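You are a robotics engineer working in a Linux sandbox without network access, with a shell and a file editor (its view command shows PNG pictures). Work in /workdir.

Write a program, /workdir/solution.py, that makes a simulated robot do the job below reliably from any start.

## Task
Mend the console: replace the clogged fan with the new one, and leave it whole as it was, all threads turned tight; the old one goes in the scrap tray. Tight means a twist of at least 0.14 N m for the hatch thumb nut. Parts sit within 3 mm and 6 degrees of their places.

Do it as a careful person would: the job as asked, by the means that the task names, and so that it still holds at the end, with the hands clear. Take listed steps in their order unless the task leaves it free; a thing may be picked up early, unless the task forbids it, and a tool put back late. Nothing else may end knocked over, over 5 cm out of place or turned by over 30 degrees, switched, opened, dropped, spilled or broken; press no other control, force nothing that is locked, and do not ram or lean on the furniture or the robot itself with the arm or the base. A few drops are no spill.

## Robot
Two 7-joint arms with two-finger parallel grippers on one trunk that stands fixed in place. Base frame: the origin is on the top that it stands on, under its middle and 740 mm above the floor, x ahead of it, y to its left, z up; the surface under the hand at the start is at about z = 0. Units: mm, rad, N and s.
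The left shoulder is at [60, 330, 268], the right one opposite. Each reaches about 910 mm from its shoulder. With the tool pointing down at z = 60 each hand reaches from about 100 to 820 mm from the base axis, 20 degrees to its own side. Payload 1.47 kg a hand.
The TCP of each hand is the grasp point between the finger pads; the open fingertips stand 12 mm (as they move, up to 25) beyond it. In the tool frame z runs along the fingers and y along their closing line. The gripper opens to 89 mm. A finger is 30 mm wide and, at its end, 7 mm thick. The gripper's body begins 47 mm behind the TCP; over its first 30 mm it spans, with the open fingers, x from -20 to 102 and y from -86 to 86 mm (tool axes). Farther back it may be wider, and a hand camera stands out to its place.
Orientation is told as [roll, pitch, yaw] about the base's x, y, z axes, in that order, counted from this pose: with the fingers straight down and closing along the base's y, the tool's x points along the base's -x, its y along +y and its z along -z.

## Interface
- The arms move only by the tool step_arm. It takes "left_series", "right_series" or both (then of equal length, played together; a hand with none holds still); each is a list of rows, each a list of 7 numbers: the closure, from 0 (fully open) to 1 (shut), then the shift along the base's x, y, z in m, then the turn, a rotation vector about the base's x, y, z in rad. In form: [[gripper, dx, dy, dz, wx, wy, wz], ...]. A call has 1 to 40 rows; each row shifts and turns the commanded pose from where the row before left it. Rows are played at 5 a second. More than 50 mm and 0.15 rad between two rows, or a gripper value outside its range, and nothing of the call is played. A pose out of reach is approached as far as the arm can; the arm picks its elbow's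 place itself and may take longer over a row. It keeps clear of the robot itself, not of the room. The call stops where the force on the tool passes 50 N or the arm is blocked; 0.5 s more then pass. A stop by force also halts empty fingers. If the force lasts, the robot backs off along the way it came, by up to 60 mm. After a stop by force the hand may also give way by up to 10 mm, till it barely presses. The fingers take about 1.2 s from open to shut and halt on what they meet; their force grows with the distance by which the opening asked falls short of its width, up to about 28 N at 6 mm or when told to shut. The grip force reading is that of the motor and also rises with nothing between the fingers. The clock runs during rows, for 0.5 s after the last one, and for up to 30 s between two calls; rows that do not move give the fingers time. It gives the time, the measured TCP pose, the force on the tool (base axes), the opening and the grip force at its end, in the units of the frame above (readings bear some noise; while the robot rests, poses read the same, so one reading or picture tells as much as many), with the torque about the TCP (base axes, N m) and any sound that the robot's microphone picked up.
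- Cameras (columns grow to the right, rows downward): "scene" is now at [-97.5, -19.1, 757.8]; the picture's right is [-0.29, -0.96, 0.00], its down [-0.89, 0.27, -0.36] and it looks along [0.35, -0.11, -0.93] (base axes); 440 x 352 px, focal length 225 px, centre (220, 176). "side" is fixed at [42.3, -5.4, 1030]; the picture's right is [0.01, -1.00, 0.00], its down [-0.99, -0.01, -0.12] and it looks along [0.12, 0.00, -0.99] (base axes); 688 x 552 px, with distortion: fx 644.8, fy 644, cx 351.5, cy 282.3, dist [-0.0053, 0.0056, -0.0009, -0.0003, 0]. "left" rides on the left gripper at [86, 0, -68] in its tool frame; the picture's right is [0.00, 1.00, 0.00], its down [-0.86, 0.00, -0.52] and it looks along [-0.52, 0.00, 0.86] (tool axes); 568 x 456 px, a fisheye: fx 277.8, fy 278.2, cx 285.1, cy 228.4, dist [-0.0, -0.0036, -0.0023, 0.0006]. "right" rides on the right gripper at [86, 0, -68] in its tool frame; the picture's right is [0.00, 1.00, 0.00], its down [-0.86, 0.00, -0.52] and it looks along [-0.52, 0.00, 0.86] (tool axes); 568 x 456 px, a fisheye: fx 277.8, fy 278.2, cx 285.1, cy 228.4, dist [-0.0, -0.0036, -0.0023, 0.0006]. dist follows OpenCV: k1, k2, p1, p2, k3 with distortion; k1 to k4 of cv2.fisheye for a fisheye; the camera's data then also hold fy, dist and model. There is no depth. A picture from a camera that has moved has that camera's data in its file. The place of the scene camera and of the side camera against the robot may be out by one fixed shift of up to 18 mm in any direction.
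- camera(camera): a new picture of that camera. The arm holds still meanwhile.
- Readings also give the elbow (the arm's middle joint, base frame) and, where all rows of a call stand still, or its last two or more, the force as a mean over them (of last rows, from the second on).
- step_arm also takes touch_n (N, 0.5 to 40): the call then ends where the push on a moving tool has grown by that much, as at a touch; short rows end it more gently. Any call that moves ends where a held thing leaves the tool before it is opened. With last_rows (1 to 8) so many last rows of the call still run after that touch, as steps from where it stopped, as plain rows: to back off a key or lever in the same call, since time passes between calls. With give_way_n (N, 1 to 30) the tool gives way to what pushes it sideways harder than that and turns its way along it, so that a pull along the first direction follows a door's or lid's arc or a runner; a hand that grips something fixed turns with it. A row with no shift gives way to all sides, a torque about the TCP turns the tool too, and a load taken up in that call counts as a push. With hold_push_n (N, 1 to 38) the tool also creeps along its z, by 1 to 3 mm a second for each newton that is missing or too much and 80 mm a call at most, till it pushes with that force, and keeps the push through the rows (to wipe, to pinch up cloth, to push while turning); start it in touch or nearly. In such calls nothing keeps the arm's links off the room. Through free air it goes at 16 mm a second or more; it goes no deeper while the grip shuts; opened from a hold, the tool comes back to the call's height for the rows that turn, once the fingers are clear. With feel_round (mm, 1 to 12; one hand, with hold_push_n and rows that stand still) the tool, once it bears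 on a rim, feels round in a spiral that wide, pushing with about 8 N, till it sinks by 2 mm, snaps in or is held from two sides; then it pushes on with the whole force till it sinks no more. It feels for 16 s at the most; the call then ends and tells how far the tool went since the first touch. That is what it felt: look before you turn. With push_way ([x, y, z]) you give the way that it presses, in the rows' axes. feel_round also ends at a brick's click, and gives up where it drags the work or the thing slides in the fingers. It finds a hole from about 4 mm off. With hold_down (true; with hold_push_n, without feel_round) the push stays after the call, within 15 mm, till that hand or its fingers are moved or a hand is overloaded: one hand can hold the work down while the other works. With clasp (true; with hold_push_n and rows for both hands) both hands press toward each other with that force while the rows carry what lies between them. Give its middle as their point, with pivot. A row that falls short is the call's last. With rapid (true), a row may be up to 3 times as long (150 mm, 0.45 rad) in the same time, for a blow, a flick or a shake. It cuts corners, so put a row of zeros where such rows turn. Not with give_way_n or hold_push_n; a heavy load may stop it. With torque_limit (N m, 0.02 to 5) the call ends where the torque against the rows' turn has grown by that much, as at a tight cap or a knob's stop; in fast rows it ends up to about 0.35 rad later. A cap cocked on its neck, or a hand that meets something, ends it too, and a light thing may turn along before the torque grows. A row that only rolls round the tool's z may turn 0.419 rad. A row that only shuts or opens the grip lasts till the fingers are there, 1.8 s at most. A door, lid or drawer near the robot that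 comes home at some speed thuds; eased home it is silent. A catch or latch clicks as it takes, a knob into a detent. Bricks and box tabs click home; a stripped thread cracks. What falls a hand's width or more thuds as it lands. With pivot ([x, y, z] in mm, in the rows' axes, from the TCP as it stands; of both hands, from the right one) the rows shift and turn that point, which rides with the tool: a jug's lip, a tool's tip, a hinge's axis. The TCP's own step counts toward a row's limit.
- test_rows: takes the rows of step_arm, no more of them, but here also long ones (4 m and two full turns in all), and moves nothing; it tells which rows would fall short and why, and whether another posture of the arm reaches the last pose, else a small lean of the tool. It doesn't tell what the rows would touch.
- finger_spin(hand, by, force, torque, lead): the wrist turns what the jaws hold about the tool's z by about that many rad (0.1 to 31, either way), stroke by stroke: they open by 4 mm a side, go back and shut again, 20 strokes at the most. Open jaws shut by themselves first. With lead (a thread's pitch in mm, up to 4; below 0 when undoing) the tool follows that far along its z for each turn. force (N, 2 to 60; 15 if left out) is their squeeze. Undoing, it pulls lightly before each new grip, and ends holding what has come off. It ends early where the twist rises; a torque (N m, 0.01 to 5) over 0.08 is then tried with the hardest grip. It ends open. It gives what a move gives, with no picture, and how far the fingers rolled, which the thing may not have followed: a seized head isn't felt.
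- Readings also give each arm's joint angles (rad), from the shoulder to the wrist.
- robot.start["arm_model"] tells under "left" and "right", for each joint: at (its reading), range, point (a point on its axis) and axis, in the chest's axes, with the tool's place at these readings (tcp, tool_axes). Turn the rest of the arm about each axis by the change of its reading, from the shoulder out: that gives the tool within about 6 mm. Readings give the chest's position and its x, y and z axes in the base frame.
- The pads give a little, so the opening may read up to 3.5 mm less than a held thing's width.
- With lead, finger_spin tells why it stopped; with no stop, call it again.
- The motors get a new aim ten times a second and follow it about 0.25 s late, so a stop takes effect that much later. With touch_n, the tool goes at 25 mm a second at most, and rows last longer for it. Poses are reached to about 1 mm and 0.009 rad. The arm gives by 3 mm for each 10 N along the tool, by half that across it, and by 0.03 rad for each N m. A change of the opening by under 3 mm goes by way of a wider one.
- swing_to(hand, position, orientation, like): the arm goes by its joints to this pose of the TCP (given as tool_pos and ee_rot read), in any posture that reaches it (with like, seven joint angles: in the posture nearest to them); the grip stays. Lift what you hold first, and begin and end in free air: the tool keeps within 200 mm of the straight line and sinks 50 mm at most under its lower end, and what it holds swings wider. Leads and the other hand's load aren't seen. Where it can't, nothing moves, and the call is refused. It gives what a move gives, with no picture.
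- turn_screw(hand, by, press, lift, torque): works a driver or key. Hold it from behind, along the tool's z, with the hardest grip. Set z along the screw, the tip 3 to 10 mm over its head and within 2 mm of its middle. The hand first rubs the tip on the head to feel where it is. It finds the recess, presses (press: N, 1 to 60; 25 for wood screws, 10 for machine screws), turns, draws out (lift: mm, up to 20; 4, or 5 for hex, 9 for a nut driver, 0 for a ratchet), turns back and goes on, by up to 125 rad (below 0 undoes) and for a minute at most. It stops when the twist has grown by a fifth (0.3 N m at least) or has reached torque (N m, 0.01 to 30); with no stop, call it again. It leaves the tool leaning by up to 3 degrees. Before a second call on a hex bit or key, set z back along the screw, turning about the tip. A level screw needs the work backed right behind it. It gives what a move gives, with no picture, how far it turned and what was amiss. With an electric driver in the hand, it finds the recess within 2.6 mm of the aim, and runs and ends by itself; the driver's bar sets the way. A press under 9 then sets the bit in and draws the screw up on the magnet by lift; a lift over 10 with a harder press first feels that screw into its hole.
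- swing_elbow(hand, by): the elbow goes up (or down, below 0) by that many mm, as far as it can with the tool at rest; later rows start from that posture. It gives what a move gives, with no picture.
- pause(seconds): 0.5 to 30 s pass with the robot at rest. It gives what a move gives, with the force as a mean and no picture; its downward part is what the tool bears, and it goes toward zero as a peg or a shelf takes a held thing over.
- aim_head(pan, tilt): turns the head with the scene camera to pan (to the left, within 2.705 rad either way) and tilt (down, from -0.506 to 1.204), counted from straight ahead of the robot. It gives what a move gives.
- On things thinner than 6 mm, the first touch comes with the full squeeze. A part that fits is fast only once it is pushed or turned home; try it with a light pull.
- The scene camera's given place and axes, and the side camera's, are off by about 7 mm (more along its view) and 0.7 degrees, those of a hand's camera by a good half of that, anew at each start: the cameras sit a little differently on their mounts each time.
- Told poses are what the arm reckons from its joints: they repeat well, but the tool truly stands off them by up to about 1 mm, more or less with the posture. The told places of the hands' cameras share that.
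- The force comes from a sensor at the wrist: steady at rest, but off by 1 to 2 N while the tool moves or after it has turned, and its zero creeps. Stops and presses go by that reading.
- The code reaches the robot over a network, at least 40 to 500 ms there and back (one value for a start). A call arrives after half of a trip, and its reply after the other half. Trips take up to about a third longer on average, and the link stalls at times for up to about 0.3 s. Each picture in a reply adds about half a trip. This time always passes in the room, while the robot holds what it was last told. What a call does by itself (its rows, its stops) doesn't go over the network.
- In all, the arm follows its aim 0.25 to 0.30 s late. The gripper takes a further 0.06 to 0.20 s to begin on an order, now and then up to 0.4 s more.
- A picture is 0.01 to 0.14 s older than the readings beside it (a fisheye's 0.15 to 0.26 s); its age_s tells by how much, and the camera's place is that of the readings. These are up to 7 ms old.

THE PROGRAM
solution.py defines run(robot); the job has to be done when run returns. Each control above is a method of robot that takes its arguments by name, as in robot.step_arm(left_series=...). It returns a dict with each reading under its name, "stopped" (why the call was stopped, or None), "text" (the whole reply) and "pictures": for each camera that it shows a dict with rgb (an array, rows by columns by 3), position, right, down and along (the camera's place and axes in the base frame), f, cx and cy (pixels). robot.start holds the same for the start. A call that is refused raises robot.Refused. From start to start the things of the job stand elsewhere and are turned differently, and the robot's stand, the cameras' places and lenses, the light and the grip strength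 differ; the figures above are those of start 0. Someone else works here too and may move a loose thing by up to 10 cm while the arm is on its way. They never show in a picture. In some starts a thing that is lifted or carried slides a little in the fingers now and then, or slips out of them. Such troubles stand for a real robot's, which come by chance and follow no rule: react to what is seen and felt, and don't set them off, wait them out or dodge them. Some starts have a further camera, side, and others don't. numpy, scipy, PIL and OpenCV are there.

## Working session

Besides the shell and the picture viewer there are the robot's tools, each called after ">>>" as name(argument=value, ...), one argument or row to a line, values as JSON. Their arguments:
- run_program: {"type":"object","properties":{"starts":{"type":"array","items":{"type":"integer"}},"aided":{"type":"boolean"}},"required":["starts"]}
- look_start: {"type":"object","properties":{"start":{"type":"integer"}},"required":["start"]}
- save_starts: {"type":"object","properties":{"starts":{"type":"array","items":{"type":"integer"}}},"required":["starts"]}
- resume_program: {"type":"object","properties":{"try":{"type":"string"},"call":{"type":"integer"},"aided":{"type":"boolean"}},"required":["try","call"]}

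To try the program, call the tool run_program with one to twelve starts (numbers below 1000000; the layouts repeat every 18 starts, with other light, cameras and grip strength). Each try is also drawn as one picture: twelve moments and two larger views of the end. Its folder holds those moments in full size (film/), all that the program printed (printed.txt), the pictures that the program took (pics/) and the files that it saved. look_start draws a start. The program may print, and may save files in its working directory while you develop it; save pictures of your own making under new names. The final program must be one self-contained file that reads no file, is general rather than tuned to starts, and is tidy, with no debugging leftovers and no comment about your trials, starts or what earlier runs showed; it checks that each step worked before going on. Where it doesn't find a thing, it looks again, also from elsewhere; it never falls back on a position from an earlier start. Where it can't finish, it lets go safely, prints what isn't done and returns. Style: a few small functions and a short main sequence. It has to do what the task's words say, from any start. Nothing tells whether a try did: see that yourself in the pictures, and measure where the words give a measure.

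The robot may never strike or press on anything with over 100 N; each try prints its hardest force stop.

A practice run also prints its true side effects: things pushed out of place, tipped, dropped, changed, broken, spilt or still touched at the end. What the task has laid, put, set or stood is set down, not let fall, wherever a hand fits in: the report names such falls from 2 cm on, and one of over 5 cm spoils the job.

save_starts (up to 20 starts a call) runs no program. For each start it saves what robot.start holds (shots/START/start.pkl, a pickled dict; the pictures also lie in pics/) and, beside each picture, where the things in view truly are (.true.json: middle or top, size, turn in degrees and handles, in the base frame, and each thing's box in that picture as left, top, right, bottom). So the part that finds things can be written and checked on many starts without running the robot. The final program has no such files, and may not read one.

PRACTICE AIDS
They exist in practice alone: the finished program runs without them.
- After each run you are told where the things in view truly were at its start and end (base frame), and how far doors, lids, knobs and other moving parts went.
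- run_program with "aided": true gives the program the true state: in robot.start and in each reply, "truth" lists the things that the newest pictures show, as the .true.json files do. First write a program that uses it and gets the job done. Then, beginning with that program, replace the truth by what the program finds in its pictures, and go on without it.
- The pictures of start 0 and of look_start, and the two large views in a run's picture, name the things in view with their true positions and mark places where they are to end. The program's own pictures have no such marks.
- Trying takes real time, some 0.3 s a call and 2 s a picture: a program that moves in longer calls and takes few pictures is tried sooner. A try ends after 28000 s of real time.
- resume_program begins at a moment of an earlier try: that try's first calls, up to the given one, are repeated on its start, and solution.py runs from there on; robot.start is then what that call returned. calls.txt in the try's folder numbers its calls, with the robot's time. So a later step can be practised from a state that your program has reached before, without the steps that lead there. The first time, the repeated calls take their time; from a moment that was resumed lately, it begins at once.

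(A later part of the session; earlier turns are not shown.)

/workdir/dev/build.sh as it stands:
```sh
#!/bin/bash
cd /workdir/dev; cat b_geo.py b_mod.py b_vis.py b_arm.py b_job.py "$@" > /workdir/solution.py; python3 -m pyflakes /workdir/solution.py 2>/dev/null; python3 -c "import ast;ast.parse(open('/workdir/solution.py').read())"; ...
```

```bash
cd /workdir && cat dev/b_arm.py dev/logwrap.py
```

```text
# ---------------------------------------------------------------- moving

TRAVEL_Z = 135.0     # what hangs from a TCP this high passes over the console
FULL_OPENING = 89.0
SPARE_OPENING = 12.0
NEAREST = 235.0      # an upright hand comes no closer to the foot of its arm
BODY = np.r_[grid(np.linspace(-20, 20, 3), np.linspace(-86, 86, 12), [47]), grid(np.linspace(-104, -30, 6), (-45, 0, 45), [45])]


class Trouble(Exception):
    """A step did not work out."""


class Hand:
    """One arm. The hand's frame has its z up along the wrist and the camera on the -x side."""

    def __init__(self, robot, side):
        self.robot, self.side, self.reply, self.closure = robot, side, robot.start, 0.0
        arm, camera = robot.start["arm_model"][side], robot.start["pictures"][side]
        self.foot, self.sense = np.array(arm["point"][0][:2]), -arm["axis"][0][2]
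        axes = Rotation.from_matrix(np.transpose([camera["right"], camera["down"], camera["along"]]))
        self.mount = inv(self.pose) @ frame(camera["position"], axes.as_rotvec())

    def read(self, name):
        return np.array(self.reply[f"{self.side}_{name}"])

    @property
    def pose(self):
        return frame(self.read("tool_pos"), Rotation.from_euler("xyz", self.read("ee_rot")).as_rotvec())

    def radius(self, pose):
        return norm(pose[:2, 3] - self.foot)

    def bearing(self, pose):
        x, y = pose[:2, 3] - self.foot
        return np.arctan2(y, x)

    def roll(self, pose):
        """How far the wrist is rolled from the middle of its range at that pose."""
        return wrap(yaw_of(pose) - np.pi - self.bearing(pose))

    def rows_through(self, goals, step, turn_step=0.145):
        """Rows from here through the goals. Each leg ends in a short row, which lands it more exactly."""
        rows, last, roll = [], self.pose, self.sense * self.read("joint angles")[6]
        for goal in goals:
            swing = wrap(self.bearing(goal) - self.bearing(last))
            expected = self.roll(goal) - roll + swing
            yaw = expected + wrap(yaw_of(goal) - yaw_of(last) - expected)
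            lean, shift = turn_of(inv(spin(yaw) @ last) @ goal), (goal - last)[:3, 3]
            angle = abs(yaw) + norm(lean)
            count = int(max(norm(shift) / step, angle / turn_step)) + 1
            tail = 1 / max(norm(shift) / 3, angle / 0.03, 1)
            times = np.r_[np.linspace(0, 1 - tail, count + 1), 1] if tail < 0.5 and step > 3 else np.linspace(0, 1, count + 1)
            turns = [spin(yaw * t) @ last @ frame(turn=lean * t) for t in times]
            rows += [[self.closure, *(shift * dt / 1000), *turn_of(b @ inv(a))] for dt, a, b in zip(np.diff(times), turns, turns[1:])]
            last, roll = goal, roll + yaw - swing
        return np.array(rows).tolist()

    def way_to(self, goal):
        """Up to travel height, across and down."""
        up = [at_height(self.pose, TRAVEL_Z)] if self.pose[2, 3] < TRAVEL_Z - 5 else []
        return up + ([at_height(goal, TRAVEL_Z)] if goal[2, 3] < TRAVEL_Z - 5 else []) + [goal]

    def reaches(self, goal):
        reply = self.robot.test_rows(**{f"{self.side}_series": self.rows_through(self.way_to(goal), 80, 0.3)})
        return "every row is in reach" in reply["text"]

    def play(self, rows, **options):
        """Tells whether the rows ran to their end."""
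        for first in range(0, len(rows), 40):
            self.reply = self.robot.step_arm(**{f"{self.side}_series": rows[first:first + 40]}, **options)
            if self.reply["stopped"]:
                return False
        return True

    def still(self, count):
        return [[self.closure, 0, 0, 0, 0, 0, 0]] * count

    def command(self, name, **arguments):
        self.reply = getattr(self.robot, name)(hand=self.side, **arguments)
        return self.reply["text"]

    def travel(self, goal):
        if not self.play(self.rows_through(self.way_to(goal), 40) + self.still(2)):
            raise Trouble(f"the arm was stopped: {self.reply['stopped']}")
        x, y = self.read("elbow")[:2] - self.foot
        if abs(y * np.cos(self.bearing(goal)) - x * np.sin(self.bearing(goal))) > 50:
            self.command("swing_elbow", by=200)

    def feel(self, *goals, force=4, step=2.5):
        """Move gently through the goals. Tells whether it got there without a touch."""
        return self.play(self.rows_through(goals, step), touch_n=force)

    def aim_opening(self, width):
        """The fingers go there with the next move."""
        self.closure = float(np.clip(1 - width / FULL_OPENING, 0, 1))

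    def set_opening(self, width):
        self.aim_opening(width)
        self.play(self.still(1))

    def look(self):
        view = View(self.robot.camera(camera=self.side)["pictures"][self.side], self.pose, self.mount)
        return view.without(apply(self.pose, finger_outline(self.read("width"), side)) for side in (-1, 1))




# ---- dev only ----
import time as _time, traceback as _tb, builtins as _bi
_log = open('log.txt', 'w')
def log(*a):
    _log.write(' '.join(str(x) for x in a) + '\n'); _log.flush()
def print(*a):
    log('PRINT', *a); _bi.print(*a)
def _brief(r, hand):
    keys = [('t', 'time_s')] + [(a, hand + k) for a, k in (('p', '_tool_pos'), ('r', '_ee_rot'), ('F', '_contact_force'), ('T', '_ft_torque'), ('w', '_width'))]
    s = ' '.join(f"{a}={r.get(k)}".replace(', ', ',') for a, k in keys)
    q = r.get(hand + '_joint angles')
    if q: s += f' q237={q[1]:.1f},{q[2]:.1f},{q[6]:.1f} e=' + ','.join('%.0f' % v for v in r[hand + '_elbow'])
    extra = [l for l in r['text'].split('\n') if l and not l.startswith(('time_s', 'left_', 'right_', 'chest', 'head pan', 'left joints', 'right joints'))]
    return s + (' | ' + ' / '.join(extra) if extra else '')
class _Proxy:
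    def __init__(s, robot): s._r = robot; s.start = robot.start; s.Refused = robot.Refused; s.n = 0; s.last = robot.start; s.tag = ''
    def __getattr__(s, name):
        def call(**kw):
            s.n += 1
            r = getattr(s._r, name)(**kw)
            hand = 'right' if 'right_series' in kw or kw.get('hand') == 'right' else 'left'
            opts = {k: v for k, v in kw.items() if not k.endswith('_series') and k != 'hand'}
            if name == 'camera':
                log(f'#{s.n} PIC')
                import json
                with open('meta.jsonl', 'a') as f:
                    f.write(json.dumps({'n': s.n, 'state': {k: v for k, v in s.last.items() if k.startswith('left_')}, 'truth': r.get('truth'), 'tag': getattr(s, 'tag', '')}) + '\n')
            elif name == 'test_rows':
                log(f'#{s.n} test', r['text'][:150].replace('\n', ' '))
            else:
                s.last = r
                rows = kw.get(hand + '_series')
                d = f"{len(rows)}r c{rows[-1][0]:.2f} d={np.round(np.sum(rows, 0)[1:4] * 1000, 1).tolist()}".replace(', ', ',') if rows else name
                log(f'#{s.n}', hand[0], d, opts or '', _brief(r, hand))
            return r
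        return call
_run = run
def run(robot):
    try:
        _run(_Proxy(robot))
    except Exception:
        log(_tb.format_exc()); raise
def _wrap(cls, name, show):
    f = getattr(cls, name) if isinstance(cls, type) else cls[name]
    def g(*a, **k):
        t = _time.process_time(); r = f(*a, **k); log('   >', name, show(a, r), '%.1fs' % (_time.process_time() - t)); return r
    if isinstance(cls, type): setattr(cls, name, g)
    else: cls[name] = g
def _p(p): return 'None' if p is None else '[%.1f %.1f %.1f] yaw %.1f tilt %.1f' % (*p[:3, 3], np.degrees(yaw_of(p)), np.degrees(tilt_of(p)))
if 'Bench' in globals():
    _wrap(Bench, 'sight', lambda a, r: f'{a[2].name} ' + (f'{r.score:.2f} {_p(r.pose)}' if r else 'NOT SEEN'))
    _wrap(Bench, 'locate', lambda a, r: f'{a[1].name} {_p(a[1].pose)}')
    _wrap(globals(), 'merge', lambda a, r: _p(r))
    _wrap(globals(), 'calibrate', lambda a, r: '%s res %.2f' % (_p(inv(a[2]) @ r[0]), r[1]))
    _wrap(globals(), 'plan_grasp', lambda a, r: f'{_p(r)} roll {a[0].hand.roll(r):.2f}')
    _wrap(globals(), 'parking_place', lambda a, r: _p(r))
    _wrap(globals(), 'measure_hold', lambda a, r: _p(a[0].hold))
    _wrap(globals(), 'line_up', lambda a, r: _p(r))
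    _wrap(globals(), 'is_home', lambda a, r: f'{a[1].name} {r} {_p(inv(a[1].home) @ a[1].pose)}')
    _persist = persist
    def persist(bench, step, *things):
        log('=== STEP', step.__name__, *[t.name for t in things]); bench.hand.robot.tag = ' '.join([step.__name__] + [t.name for t in things]); return _persist(bench, step, *things)
```

```bash
cd /workdir && cat dev/b_job.py
```

```text
# ---------------------------------------------------------------- knowing where things are

FAINT, CLEAR = 0.5, 0.65  # the scores from which a sighting counts: where it is expected, and elsewhere
LOOKOUTS = [frame((x, y, z), (0, 0, np.pi)) for x, z in ((315, 300), (380, 230)) for y in (100, -120, 320, -300)]


class Bench:
    """The things of the job, and the hand that looks for them."""

    def __init__(self, hand):
        self.hand, self.held, self.hold, self.lookouts = hand, None, None, cycle(LOOKOUTS)
        self.board, self.tray, self.console = make_board(), make_tray(), make_console()
        self.hatch, self.filter, self.duct = make_hatch(self.console), make_filter(self.console), make_duct(self.console)
        self.nuts = [make_nut(self.hatch, x) for x in (75, -75)]
        self.clogged_fan, self.new_fan = make_clogged_fan(self.tray), make_new_fan(self.console)
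        self.parts = [self.clogged_fan, self.new_fan, self.duct, self.filter, self.hatch, *self.nuts]

    def others(self, thing):
        return [other for other in (self.board, self.tray, self.console, *self.parts) if other is not thing and other.pose is not None]

    def terrain(self, points, without):
        """How high things reach under these points. The leaflet leans back behind the board."""
        leaflet = 1.9 * (apply(inv(self.board.pose), points)[:, 0] - 130) if self.board.pose is not None else 0
        return np.max([np.maximum(leaflet, np.zeros(len(points))), *(thing.heights(points) for thing in self.others(without))], 0)

    def has_room(self, hand_pose, part):
        """Whether the gripper is clear of all else when it takes or leaves a part at that pose."""
        fingers = [finger_outline(part.width + spare, side) for spare in (0, SPARE_OPENING + 4) for side in (-1, 1)]
        points = apply(hand_pose, np.concatenate([BODY, *fingers]))
        return (points[:, 2] > self.terrain(points, part)).all()

    def leeway(self, thing):
        return RESTING if thing not in self.parts else UPRIGHT if thing.is_nut else FREE

    def sight(self, view, thing):
        """Seek a thing in a view: where it was, and then everywhere. Gives the sighting, or None."""
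        if self.held:
            self.held.pose = view.hand_pose @ self.hold
        top = thing.pose[2, 3] + thing.edges["at"][:, 2].max()
        view = view.without(other.corners for other in self.others(thing) if other.pose[2, 3] > top - 1)

        near = sight_near(view, thing, thing.pose, self.leeway(thing))
        likely = [near] if near.score > FAINT and self.is_possible(near, thing) else []
        if not likely or near.score < CLEAR:
            heights = (5, 30, 55, 76) if thing in self.parts else (thing.pose[2, 3],)
            anywhere = [found for z in heights for found in sight_anywhere(view, thing, z, self.leeway(thing))]
            likely += [found for found in anywhere if found.score > CLEAR and self.is_possible(found, thing)]
        if not likely:
            return None
        thing.pose = best_of(likely).pose
        return best_of(likely)

    def is_possible(self, found, thing):
        """A sighting is none if the colour is wrong, if it lies inside something, or if it is of a like part."""
        if thing not in self.parts:
            return True
        twins = [part for part in self.others(thing) if part.width == thing.width]
        buried = self.terrain(found.pose[None, :3, 3], thing)[0] > found.pose[2, 3] + 20
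        return has_tint(found.view, thing, found.pose) and not buried and all(distance(found.pose, twin.pose) > 15 for twin in twins)

    def viewpoint(self, pose, angle, height=85):
        """An upright hand over that pose, rolled by angle, and drawn back as far as the arm needs."""
        hand = self.hand
        back = max(0, NEAREST + 10 - hand.radius(pose)) / max(np.cos(angle), 0.7)
        above = frame((*pose[:2, 3], max(TRAVEL_Z, pose[2, 3] + height)), (0, 0, hand.bearing(pose) + np.pi + angle))
        viewpoint = above @ frame((-back, 0, 0))
        while not self.has_room(viewpoint, self.duct):
            viewpoint = raised(viewpoint, 20)
        return viewpoint

    def search(self, thing):
        """Look for a thing from higher up, first near where it was and then all over the table."""
        nearby = [self.viewpoint(at_height(thing.pose, 0), angle, 220) for angle in (-0.8, 0.8)] if thing.pose[:2, 3].any() else []
        for lookout in chain(nearby, islice(self.lookouts, len(LOOKOUTS))):
            self.hand.travel(lookout)
            if self.sight(self.hand.look(), thing):
                return
        raise Trouble(f"the {thing.name} is nowhere to be seen")

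    def locate(self, part):
        """Find a part exactly: in two close views, from different sides, that agree."""
        last = None
        for angle in (0.6, -0.6, 0.6, -0.6, -1.5, -0.4, 1.5, 0.4):
            self.hand.travel(self.viewpoint(part.pose, angle))
            view = self.hand.look()
            found = self.sight(view, part)
            if not found:
                self.search(part)
            elif last and (pose := merge([last, found], self.leeway(part))) is not None:
                part.pose = self.settled(part, pose)
                return view
            last = found
        raise Trouble(f"the {part.name} could not be made out clearly")

    def settled(self, part, pose):
        """The pose, set exactly level if it lies flat on something."""
        for z in (part.home[2, 3], self.terrain(pose[None, :3, 3], part)[0]):
            if abs(pose[2, 3] - z) < 1.8 and tilt_of(pose) < 0.06:
                return at_height(level(pose), z)
        return pose

    def survey(self):
        """Find the closed console, calibrate the camera on its hatch, and find all the rest."""
        hand, hatch, console = self.hand, self.hatch, self.console
        hatch.pose = frame((0, 0, 74))
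        self.search(hatch)
        sightings = []
        for angle, height in ((0, 220), (-2, 95), (0, 95), (2, 95)):
            hand.travel(self.viewpoint(hatch.pose, angle, height))
            sightings.append(self.sight(hand.look(), hatch))
        if not all(sightings):
            raise Trouble("the hatch went out of sight")
        hand.mount, misfit = calibrate(sightings, at_height(level(hatch.pose), 74), hand.mount)
        if misfit > 0.4:
            raise Trouble("the views of the hatch don't agree")

        view = sightings[0].view
        hatch.pose = sight_near(view, hatch, at_height(level(hatch.pose), 74), RESTING).pose
        console.pose = max((hatch.pose @ turn @ inv(hatch.seat) for turn in hatch.turns()),
                           key=lambda pose: Sighting(view, console.edges, pose, RESTING).score)
        for part in (self.duct, self.filter, hatch, *self.nuts):
            part.pose = part.home
        self.clogged_fan.pose = self.new_fan.home
        for thing, z in ((self.board, 0), (self.tray, 6), (self.new_fan, 6)):
            thing.pose = frame((0, 0, z))
            if not self.sight(view, thing):
                self.search(thing)


# ---------------------------------------------------------------- handling parts

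LEANS = (0, -0.2, 0.2, -0.35, 0.35, -0.5, 0.5, -0.65, 0.65)
START_ROLL = 1.5   # leaves the wrist room for its strokes on a nut
TIGHT_TORQUE = 0.3


def plan_grasp(bench, part):
    """The plainest grasp that has room and is in reach, and whether it is square to the part."""
    hand, choices = bench.hand, []
    for turn, lean, extra in product(part.turns(), LEANS, (0, 4)):
        pivot = frame((0, 0, 8 + extra + 15 * abs(np.sin(lean))), (0, lean, 0))
        grasp = part.pose @ turn @ pivot @ frame((0, 0, part.grip_height - 8))
        awkwardness = 4 * abs(lean) + extra / 4 + tilt_of(grasp) + 0.2 * abs(hand.roll(grasp) + START_ROLL * part.is_nut)
        choices.append((awkwardness, grasp))
    for _, grasp in sorted(choices, key=lambda choice: choice[0]):
        if abs(hand.roll(grasp)) < 2.7 and bench.has_room(grasp, part) and hand.reaches(grasp):
            return grasp
    raise Trouble(f"the {part.name} lies where the fingers can't take it")


def take(bench, part):
    """Grip a part that has just been located, undo it if it is on its stud, and lift it."""
    hand = bench.hand
    hand.aim_opening(part.width + SPARE_OPENING)
    grasp = plan_grasp(bench, part)
    hold = inv(grasp) @ part.pose
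    hand.travel(raised(grasp, 60))
    found = Sighting(hand.look(), part.edges, part.pose, RESTING)
    if found.score < FAINT or distance(found.pose, part.pose) > 2.5:
        raise Trouble(f"the {part.name} is no longer where it was")
    grasp = found.pose @ inv(hold)
    hand.play(hand.rows_through([raised(grasp, 30)], 20))
    if not hand.feel(grasp, force=5, step=4) and hand.pose[2, 3] > grasp[2, 3] + 1.5:
        raise Trouble(f"the fingers met something on their way down to the {part.name}")
    hand.set_opening(0)
    if abs(hand.read("width") - part.width) > 3.5:
        raise Trouble(f"the fingers did not close on the {part.name}")
    if part.is_nut and norm((part.pose - part.home)[:2, 3]) < 4:
        unscrew(hand, part)
    bench.held, bench.hold = part, hold
    if not hand.feel(raised(hand.pose, 28), force=8, step=4):
        raise Trouble(f"the {part.name} did not come up")


def unscrew(hand, nut):
    nut.tight = False
    if not any("come off" in hand.command("finger_spin", by=-31, lead=-1) for _ in range(6)):
        raise Trouble("the thumb nut does not come off")
    hand.aim_opening(0)


def screw_tight(hand, nut, seated_z):
    """Turn until the twist has been reached twice running, with the nut right down."""
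    reached = 0
    for _ in range(8):
        text = hand.command("finger_spin", by=31, lead=1, torque=TIGHT_TORQUE, force=28)
        reached = reached + 1 if "rose to the torque" in text else 0
        if reached == 2 or hand.pose[2, 3] < seated_z - 2.5:
            break
    nut.tight = reached == 2


def release(bench):
    """Open the fingers and draw them up."""
    hand = bench.hand
    hand.set_opening(bench.held.width + SPARE_OPENING if bench.held else max(hand.read("width"), 34))
    bench.held = None
    hand.travel(at_height(hand.pose, max(TRAVEL_Z, hand.pose[2, 3])))


def parking_place(bench, part):
    """The nearest free place on the board, or for a nut on the console's top, where the hand can leave the part."""
    hand, board = bench.hand, bench.board
    top = bench.console.pose[2, 3] + 68 if part.is_nut else board.pose[2, 3] + 6
    spots = [frame((x, y, top)) for x, y, _ in apply(board.pose, grid(np.arange(-100, 101, 10), np.arange(-360, 361, 10), [0]))]
    spots = sorted((spot for spot in spots if hand.radius(spot) > NEAREST), key=lambda spot: distance(spot, hand.pose))
    for margin, spot, quarters in product((25, 12), spots, (0, 1, -1, 2)):
        place = spot @ spin(yaw_of(hand.pose @ bench.hold) + quarters * QUARTER)
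        under, around = (bench.terrain(apply(place, patch(half)), part) for half in (np.minimum(part.half, 25) + 8, part.half + margin))
        hand_pose = place @ inv(bench.hold)
        if under.min() > top - 1 and around.max() < top + 1 and abs(hand.roll(hand_pose)) < 2.4:
            if bench.has_room(hand_pose, part) and hand.reaches(hand_pose):
                return place
    raise Trouble(f"there is no free place for the {part.name}")


def park(bench, part):
    hand, place = bench.hand, parking_place(bench, part)
    goal = place @ inv(bench.hold)
    hand.travel(raised(goal, 20))
    if hand.feel(raised(goal, -8)) or not is_holding(bench) or hand.pose[2, 3] > goal[2, 3] + 12:
        raise Trouble(f"the {part.name} did not come down on its place")
    part.pose = place
    release(bench)


def is_holding(bench):
    return bench.held is not None and abs(bench.hand.read("width") - bench.held.width) < 8


def measure_hold(bench, view):
    """Measure how the held part sits in the fingers. It has to sit as it was taken, and square."""
    part = bench.held
    planned, leeway = view.hand_pose @ bench.hold, np.abs(bench.hold[:3, :3]).T @ GRIPPED.reshape(2, 3).T
    found = best_of(Sighting(view, part.edges, raised(planned, -slid), leeway.T.ravel()) for slid in (0, 3, 6))
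    if found.score < 0.35 or distance(found.pose, planned) > 1.5:
        raise Trouble(f"the {part.name} has slid in the fingers")
    bench.hold = inv(view.hand_pose) @ found.pose


def line_up(bench, part):
    """Bring the held part over its place. Gives the hand's pose at which the part is home."""
    hand = bench.hand
    if tilt_of(bench.hold) > 0.02:
        raise Trouble(f"the {part.name} needs a square grip")
    first, *rest = part.turns()
    wanted_roll = START_ROLL * part.is_nut
    turn = min([first, *rest], key=lambda turn: abs(hand.roll(part.home @ turn @ inv(bench.hold)) - wanted_roll) - 2 * (turn is first and not part.is_nut))
    for _ in range(4):
        goal = part.home @ turn @ inv(bench.hold)
        hand.travel(raised(goal, part.lead_in + 8))
        view = hand.look()
        measure_hold(bench, view)
        if not bench.sight(view, part.support):
            bench.search(part.support)
        elif distance(part.home @ turn @ inv(bench.hold), goal) < 3:
            return part.home @ turn @ inv(bench.hold)
    raise Trouble(f"the {part.support.name} does not stay put")


def install(bench, part):
    """Lower the held part onto its place, press it home, and screw it tight if it is a nut."""
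    hand, goal = bench.hand, line_up(bench, part)
    stop = raised(goal, 6.5 * part.is_nut)
    hand.feel(raised(goal, part.lead_in + 3), raised(stop, -2))
    feeling = {"feel_round": 3} if hand.pose[2, 3] > stop[2, 3] + 1.5 else {}
    hand.play(hand.still(5), hold_push_n=8, **feeling)
    if not is_holding(bench) or hand.pose[2, 3] > stop[2, 3] + 1.5:
        raise Trouble(f"the {part.name} did not go down onto its place")
    if part.is_nut:
        screw_tight(hand, part, goal[2, 3])
    part.pose = part.home
    release(bench)


def is_home(bench, part):
    offset = inv(part.home) @ part.pose
    if part.support is bench.tray:
        return (np.abs(offset[:3, 3]) < (35, 45, 20)).all()
    square = tilt_of(offset) < 0.05 and (part.tight if part.is_nut else abs(wrap(yaw_of(offset), part.period)) < 0.07)
    return square and norm(offset[:2, 3]) < 2.2 and abs(offset[2, 3]) < 1.8


def let_go(bench):
    """End with an empty hand, clear of everything. What is still held is set down first."""
    hand, part = bench.hand, bench.held
    if part:
        part.pose = hand.pose @ bench.hold
    if is_holding(bench) and hand.feel(at_height(hand.pose, max(TRAVEL_Z, hand.pose[2, 3] + 4)), force=8, step=4):
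        try:
            return park(bench, part)
        except Trouble:
            if is_holding(bench):
                hand.feel(at_height(hand.pose, 0))
            part.pose = hand.pose @ bench.hold
    release(bench)


def persist(bench, step, *things):
    """Do a step, and after a mishap begin it anew."""
    for _ in range(7):
        try:
            return step(bench, *things)
        except (Trouble, bench.hand.robot.Refused) as trouble:
            print(f"Trying again: {trouble}.")
            let_go(bench)
    raise Trouble("it went wrong too often")


def set_aside(bench, part):
    bench.locate(part)
    take(bench, part)
    park(bench, part)


def put_in_place(bench, part):
    bench.locate(part)
    if is_home(bench, part):
        return
    take(bench, part)
    install(bench, part)
    bench.sight(bench.locate(part), part.support)
    if not is_home(bench, part):
        raise Trouble(f"the {part.name} does not sit right")


def run(robot):
    Hand(robot, "right").travel(frame((270, -540, 300), (0, 0, -2.0)))
    bench = Bench(Hand(robot, "left"))
    covers = [*bench.nuts, bench.hatch, bench.filter, bench.duct]
    steps = [("find the console, the tray and the new fan", Bench.survey)]
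    steps += [(f"take off the {part.name}", set_aside, part) for part in covers]
    steps += [(f"put the {part.name} in its place", put_in_place, part) for part in (bench.clogged_fan, bench.new_fan, *covers[::-1])]
    try:
        while steps:
            persist(bench, *steps[0][1:])
            steps.pop(0)
        bench.hand.travel(LOOKOUTS[0])
        print("The console is mended.")
    except (Trouble, robot.Refused) as trouble:
        print(f"Stopped, as {trouble}. Not done: " + "; ".join(step[0] for step in steps) + ".")
```

```bash
cd /workdir && dev/build.sh logwrap.py
```

```text
904 /workdir/solution.py
```

>>> run_program(
  starts=[10,0],
)

```text
start 10: the program ran to its end; ended at 3039 s after 842 calls; force stops 1, the hardest at 56 N; side effects: none; picture: runs/019_start10/film.png
truly, at the start (base frame, mm): new fan middle [262.0, 239.0, 14.0], turned -97.0 degrees; service hatch middle [237.0, 45.0, 83.0], turned -90.0 degrees; hatch thumb nut middle [237.0, 120.0, 85.0], turned -90.0 degrees; hatch thumb nut middle [237.0, -30.0, 85.0], turned -90.0 degrees; scrap tray top [207.0, -225.0, 10.0], turned -90.0 degrees; console leaflet middle [537.0, 82.0, 133.0], turned -98.0 degrees; beige kit board middle [262.0, 60.0, 3.0], turned -90.0 degrees; game console middle [237.0, 15.0, 47.0], turned -90.0 degrees; scrap tray middle [207.0, -225.0, 20.0], turned -90.0 degrees
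truly, at the end (base frame, mm): new fan middle [237.0, 45.0, 42.0], turned -90.0 degrees; dust filter middle [237.0, 45.0, 67.0], turned -90.0 degrees; service hatch middle [250.0, 174.0, 59.0], turned 0.0 degrees; orange air duct middle [237.0, 45.0, 57.0], turned -90.0 degrees; hatch thumb nut middle [230.0, -82.0, 83.0], turned 121.0 degrees; hatch thumb nut middle [281.0, -82.0, 83.0], turned 60.0 degrees; clogged fan middle [208.0, -226.0, 18.0], turned -90.0 degrees; scrap tray top [207.0, -225.0, 10.0], turned -90.0 degrees; console leaflet middle [537.0, 82.0, 133.0], turned -98.0 degrees; beige kit board middle [262.0, 60.0, 3.0], turned -90.0 degrees; game console middle [237.0, 15.0, 47.0], turned -90.0 degrees; mug middle [580.0, -400.0, 48.0], turned -50.0 degrees; scrap tray middle [207.0, -225.0, 20.0], turned -90.0 degrees
Trying again: the clogged fan has slid in the fingers.
Trying again: the clogged fan has slid in the fingers.
Trying again: the clogged fan has slid in the fingers.
Trying again: the air duct has slid in the fingers.
Trying again: the arm was stopped: stopped in row 12 (left hand): the held thing left the tool; the commanded pose is now the measured one.
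Trying again: the dust filter does not sit right.
Trying again: the hatch did not go down onto its place.
Trying again: the console does not stay put.
Trying again: the console does not stay put.
Trying again: the hatch does not sit right.
Trying again: the console does not stay put.
Trying again: the hatch could not be made out clearly.
Trying again: the hatch could not be made out clearly.
Stopped, as it went wrong too often. Not done: put the hatch in its place; put the thumb nut in its place; put the thumb nut in its place.

start 0: the program ran to its end; ended at 619 s after 158 calls; force stops 0; side effects: none; picture: runs/019_start0/film.png
truly, at the start (base frame, mm): new fan middle [123.0, 210.0, 11.0], turned -8.0 degrees; service hatch middle [237.0, 45.0, 83.0], turned -90.0 degrees; hatch thumb nut middle [237.0, 120.0, 85.0], turned -90.0 degrees; hatch thumb nut middle [237.0, -30.0, 85.0], turned -90.0 degrees; scrap tray top [207.0, -225.0, 10.0], turned -90.0 degrees; console leaflet middle [524.0, 101.0, 133.0], turned -94.0 degrees; game console middle [237.0, 15.0, 47.0], turned -90.0 degrees; beige kit board middle [262.0, 60.0, 3.0], turned -90.0 degrees; scrap tray middle [207.0, -225.0, 20.0], turned -90.0 degrees; insulating tape middle [610.0, -260.0, 10.0], turned -90.0 degrees
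truly, at the end (base frame, mm): new fan middle [122.0, 210.0, 11.0], turned -8.0 degrees; dust filter middle [301.0, -175.0, 12.0], turned -98.0 degrees; service hatch middle [282.0, 236.0, 16.0], turned -2.0 degrees; orange air duct middle [237.0, 45.0, 57.0], turned -90.0 degrees; hatch thumb nut middle [286.0, -85.0, 83.0], turned 101.0 degrees; hatch thumb nut middle [237.0, -82.0, 83.0], turned 63.0 degrees; clogged fan middle [237.0, 45.0, 42.0], turned -90.0 degrees; scrap tray top [205.0, -225.0, 10.0], turned -89.0 degrees; scrap tray middle [205.0, -225.0, 20.0], turned -89.0 degrees; game console middle [237.0, 15.0, 47.0], turned -90.0 degrees; beige kit board middle [262.0, 60.0, 3.0], turned -90.0 degrees; insulating tape middle [610.0, -260.0, 10.0], turned -90.0 degrees; console leaflet middle [524.0, 101.0, 133.0], turned -94.0 degrees; mug middle [580.0, -400.0, 48.0], turned -50.0 degrees
Trying again: the dust filter did not come down on its place.
Trying again: the fingers met something on their way down to the dust filter.
Trying again: the fingers met something on their way down to the dust filter.
Trying again: the fingers met something on their way down to the dust filter.
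Trying again: the fingers met something on their way down to the dust filter.
Trying again: the fingers met something on their way down to the dust filter.
Trying again: the fingers met something on their way down to the dust filter.
Stopped, as it went wrong too often. Not done: take off the dust filter; take off the air duct; put the clogged fan in its place; put the new fan in its place; put the air duct in its place; put the dust filter in its place; put the hatch in its place; put the thumb nut in its place; put the thumb nut in its place.
```

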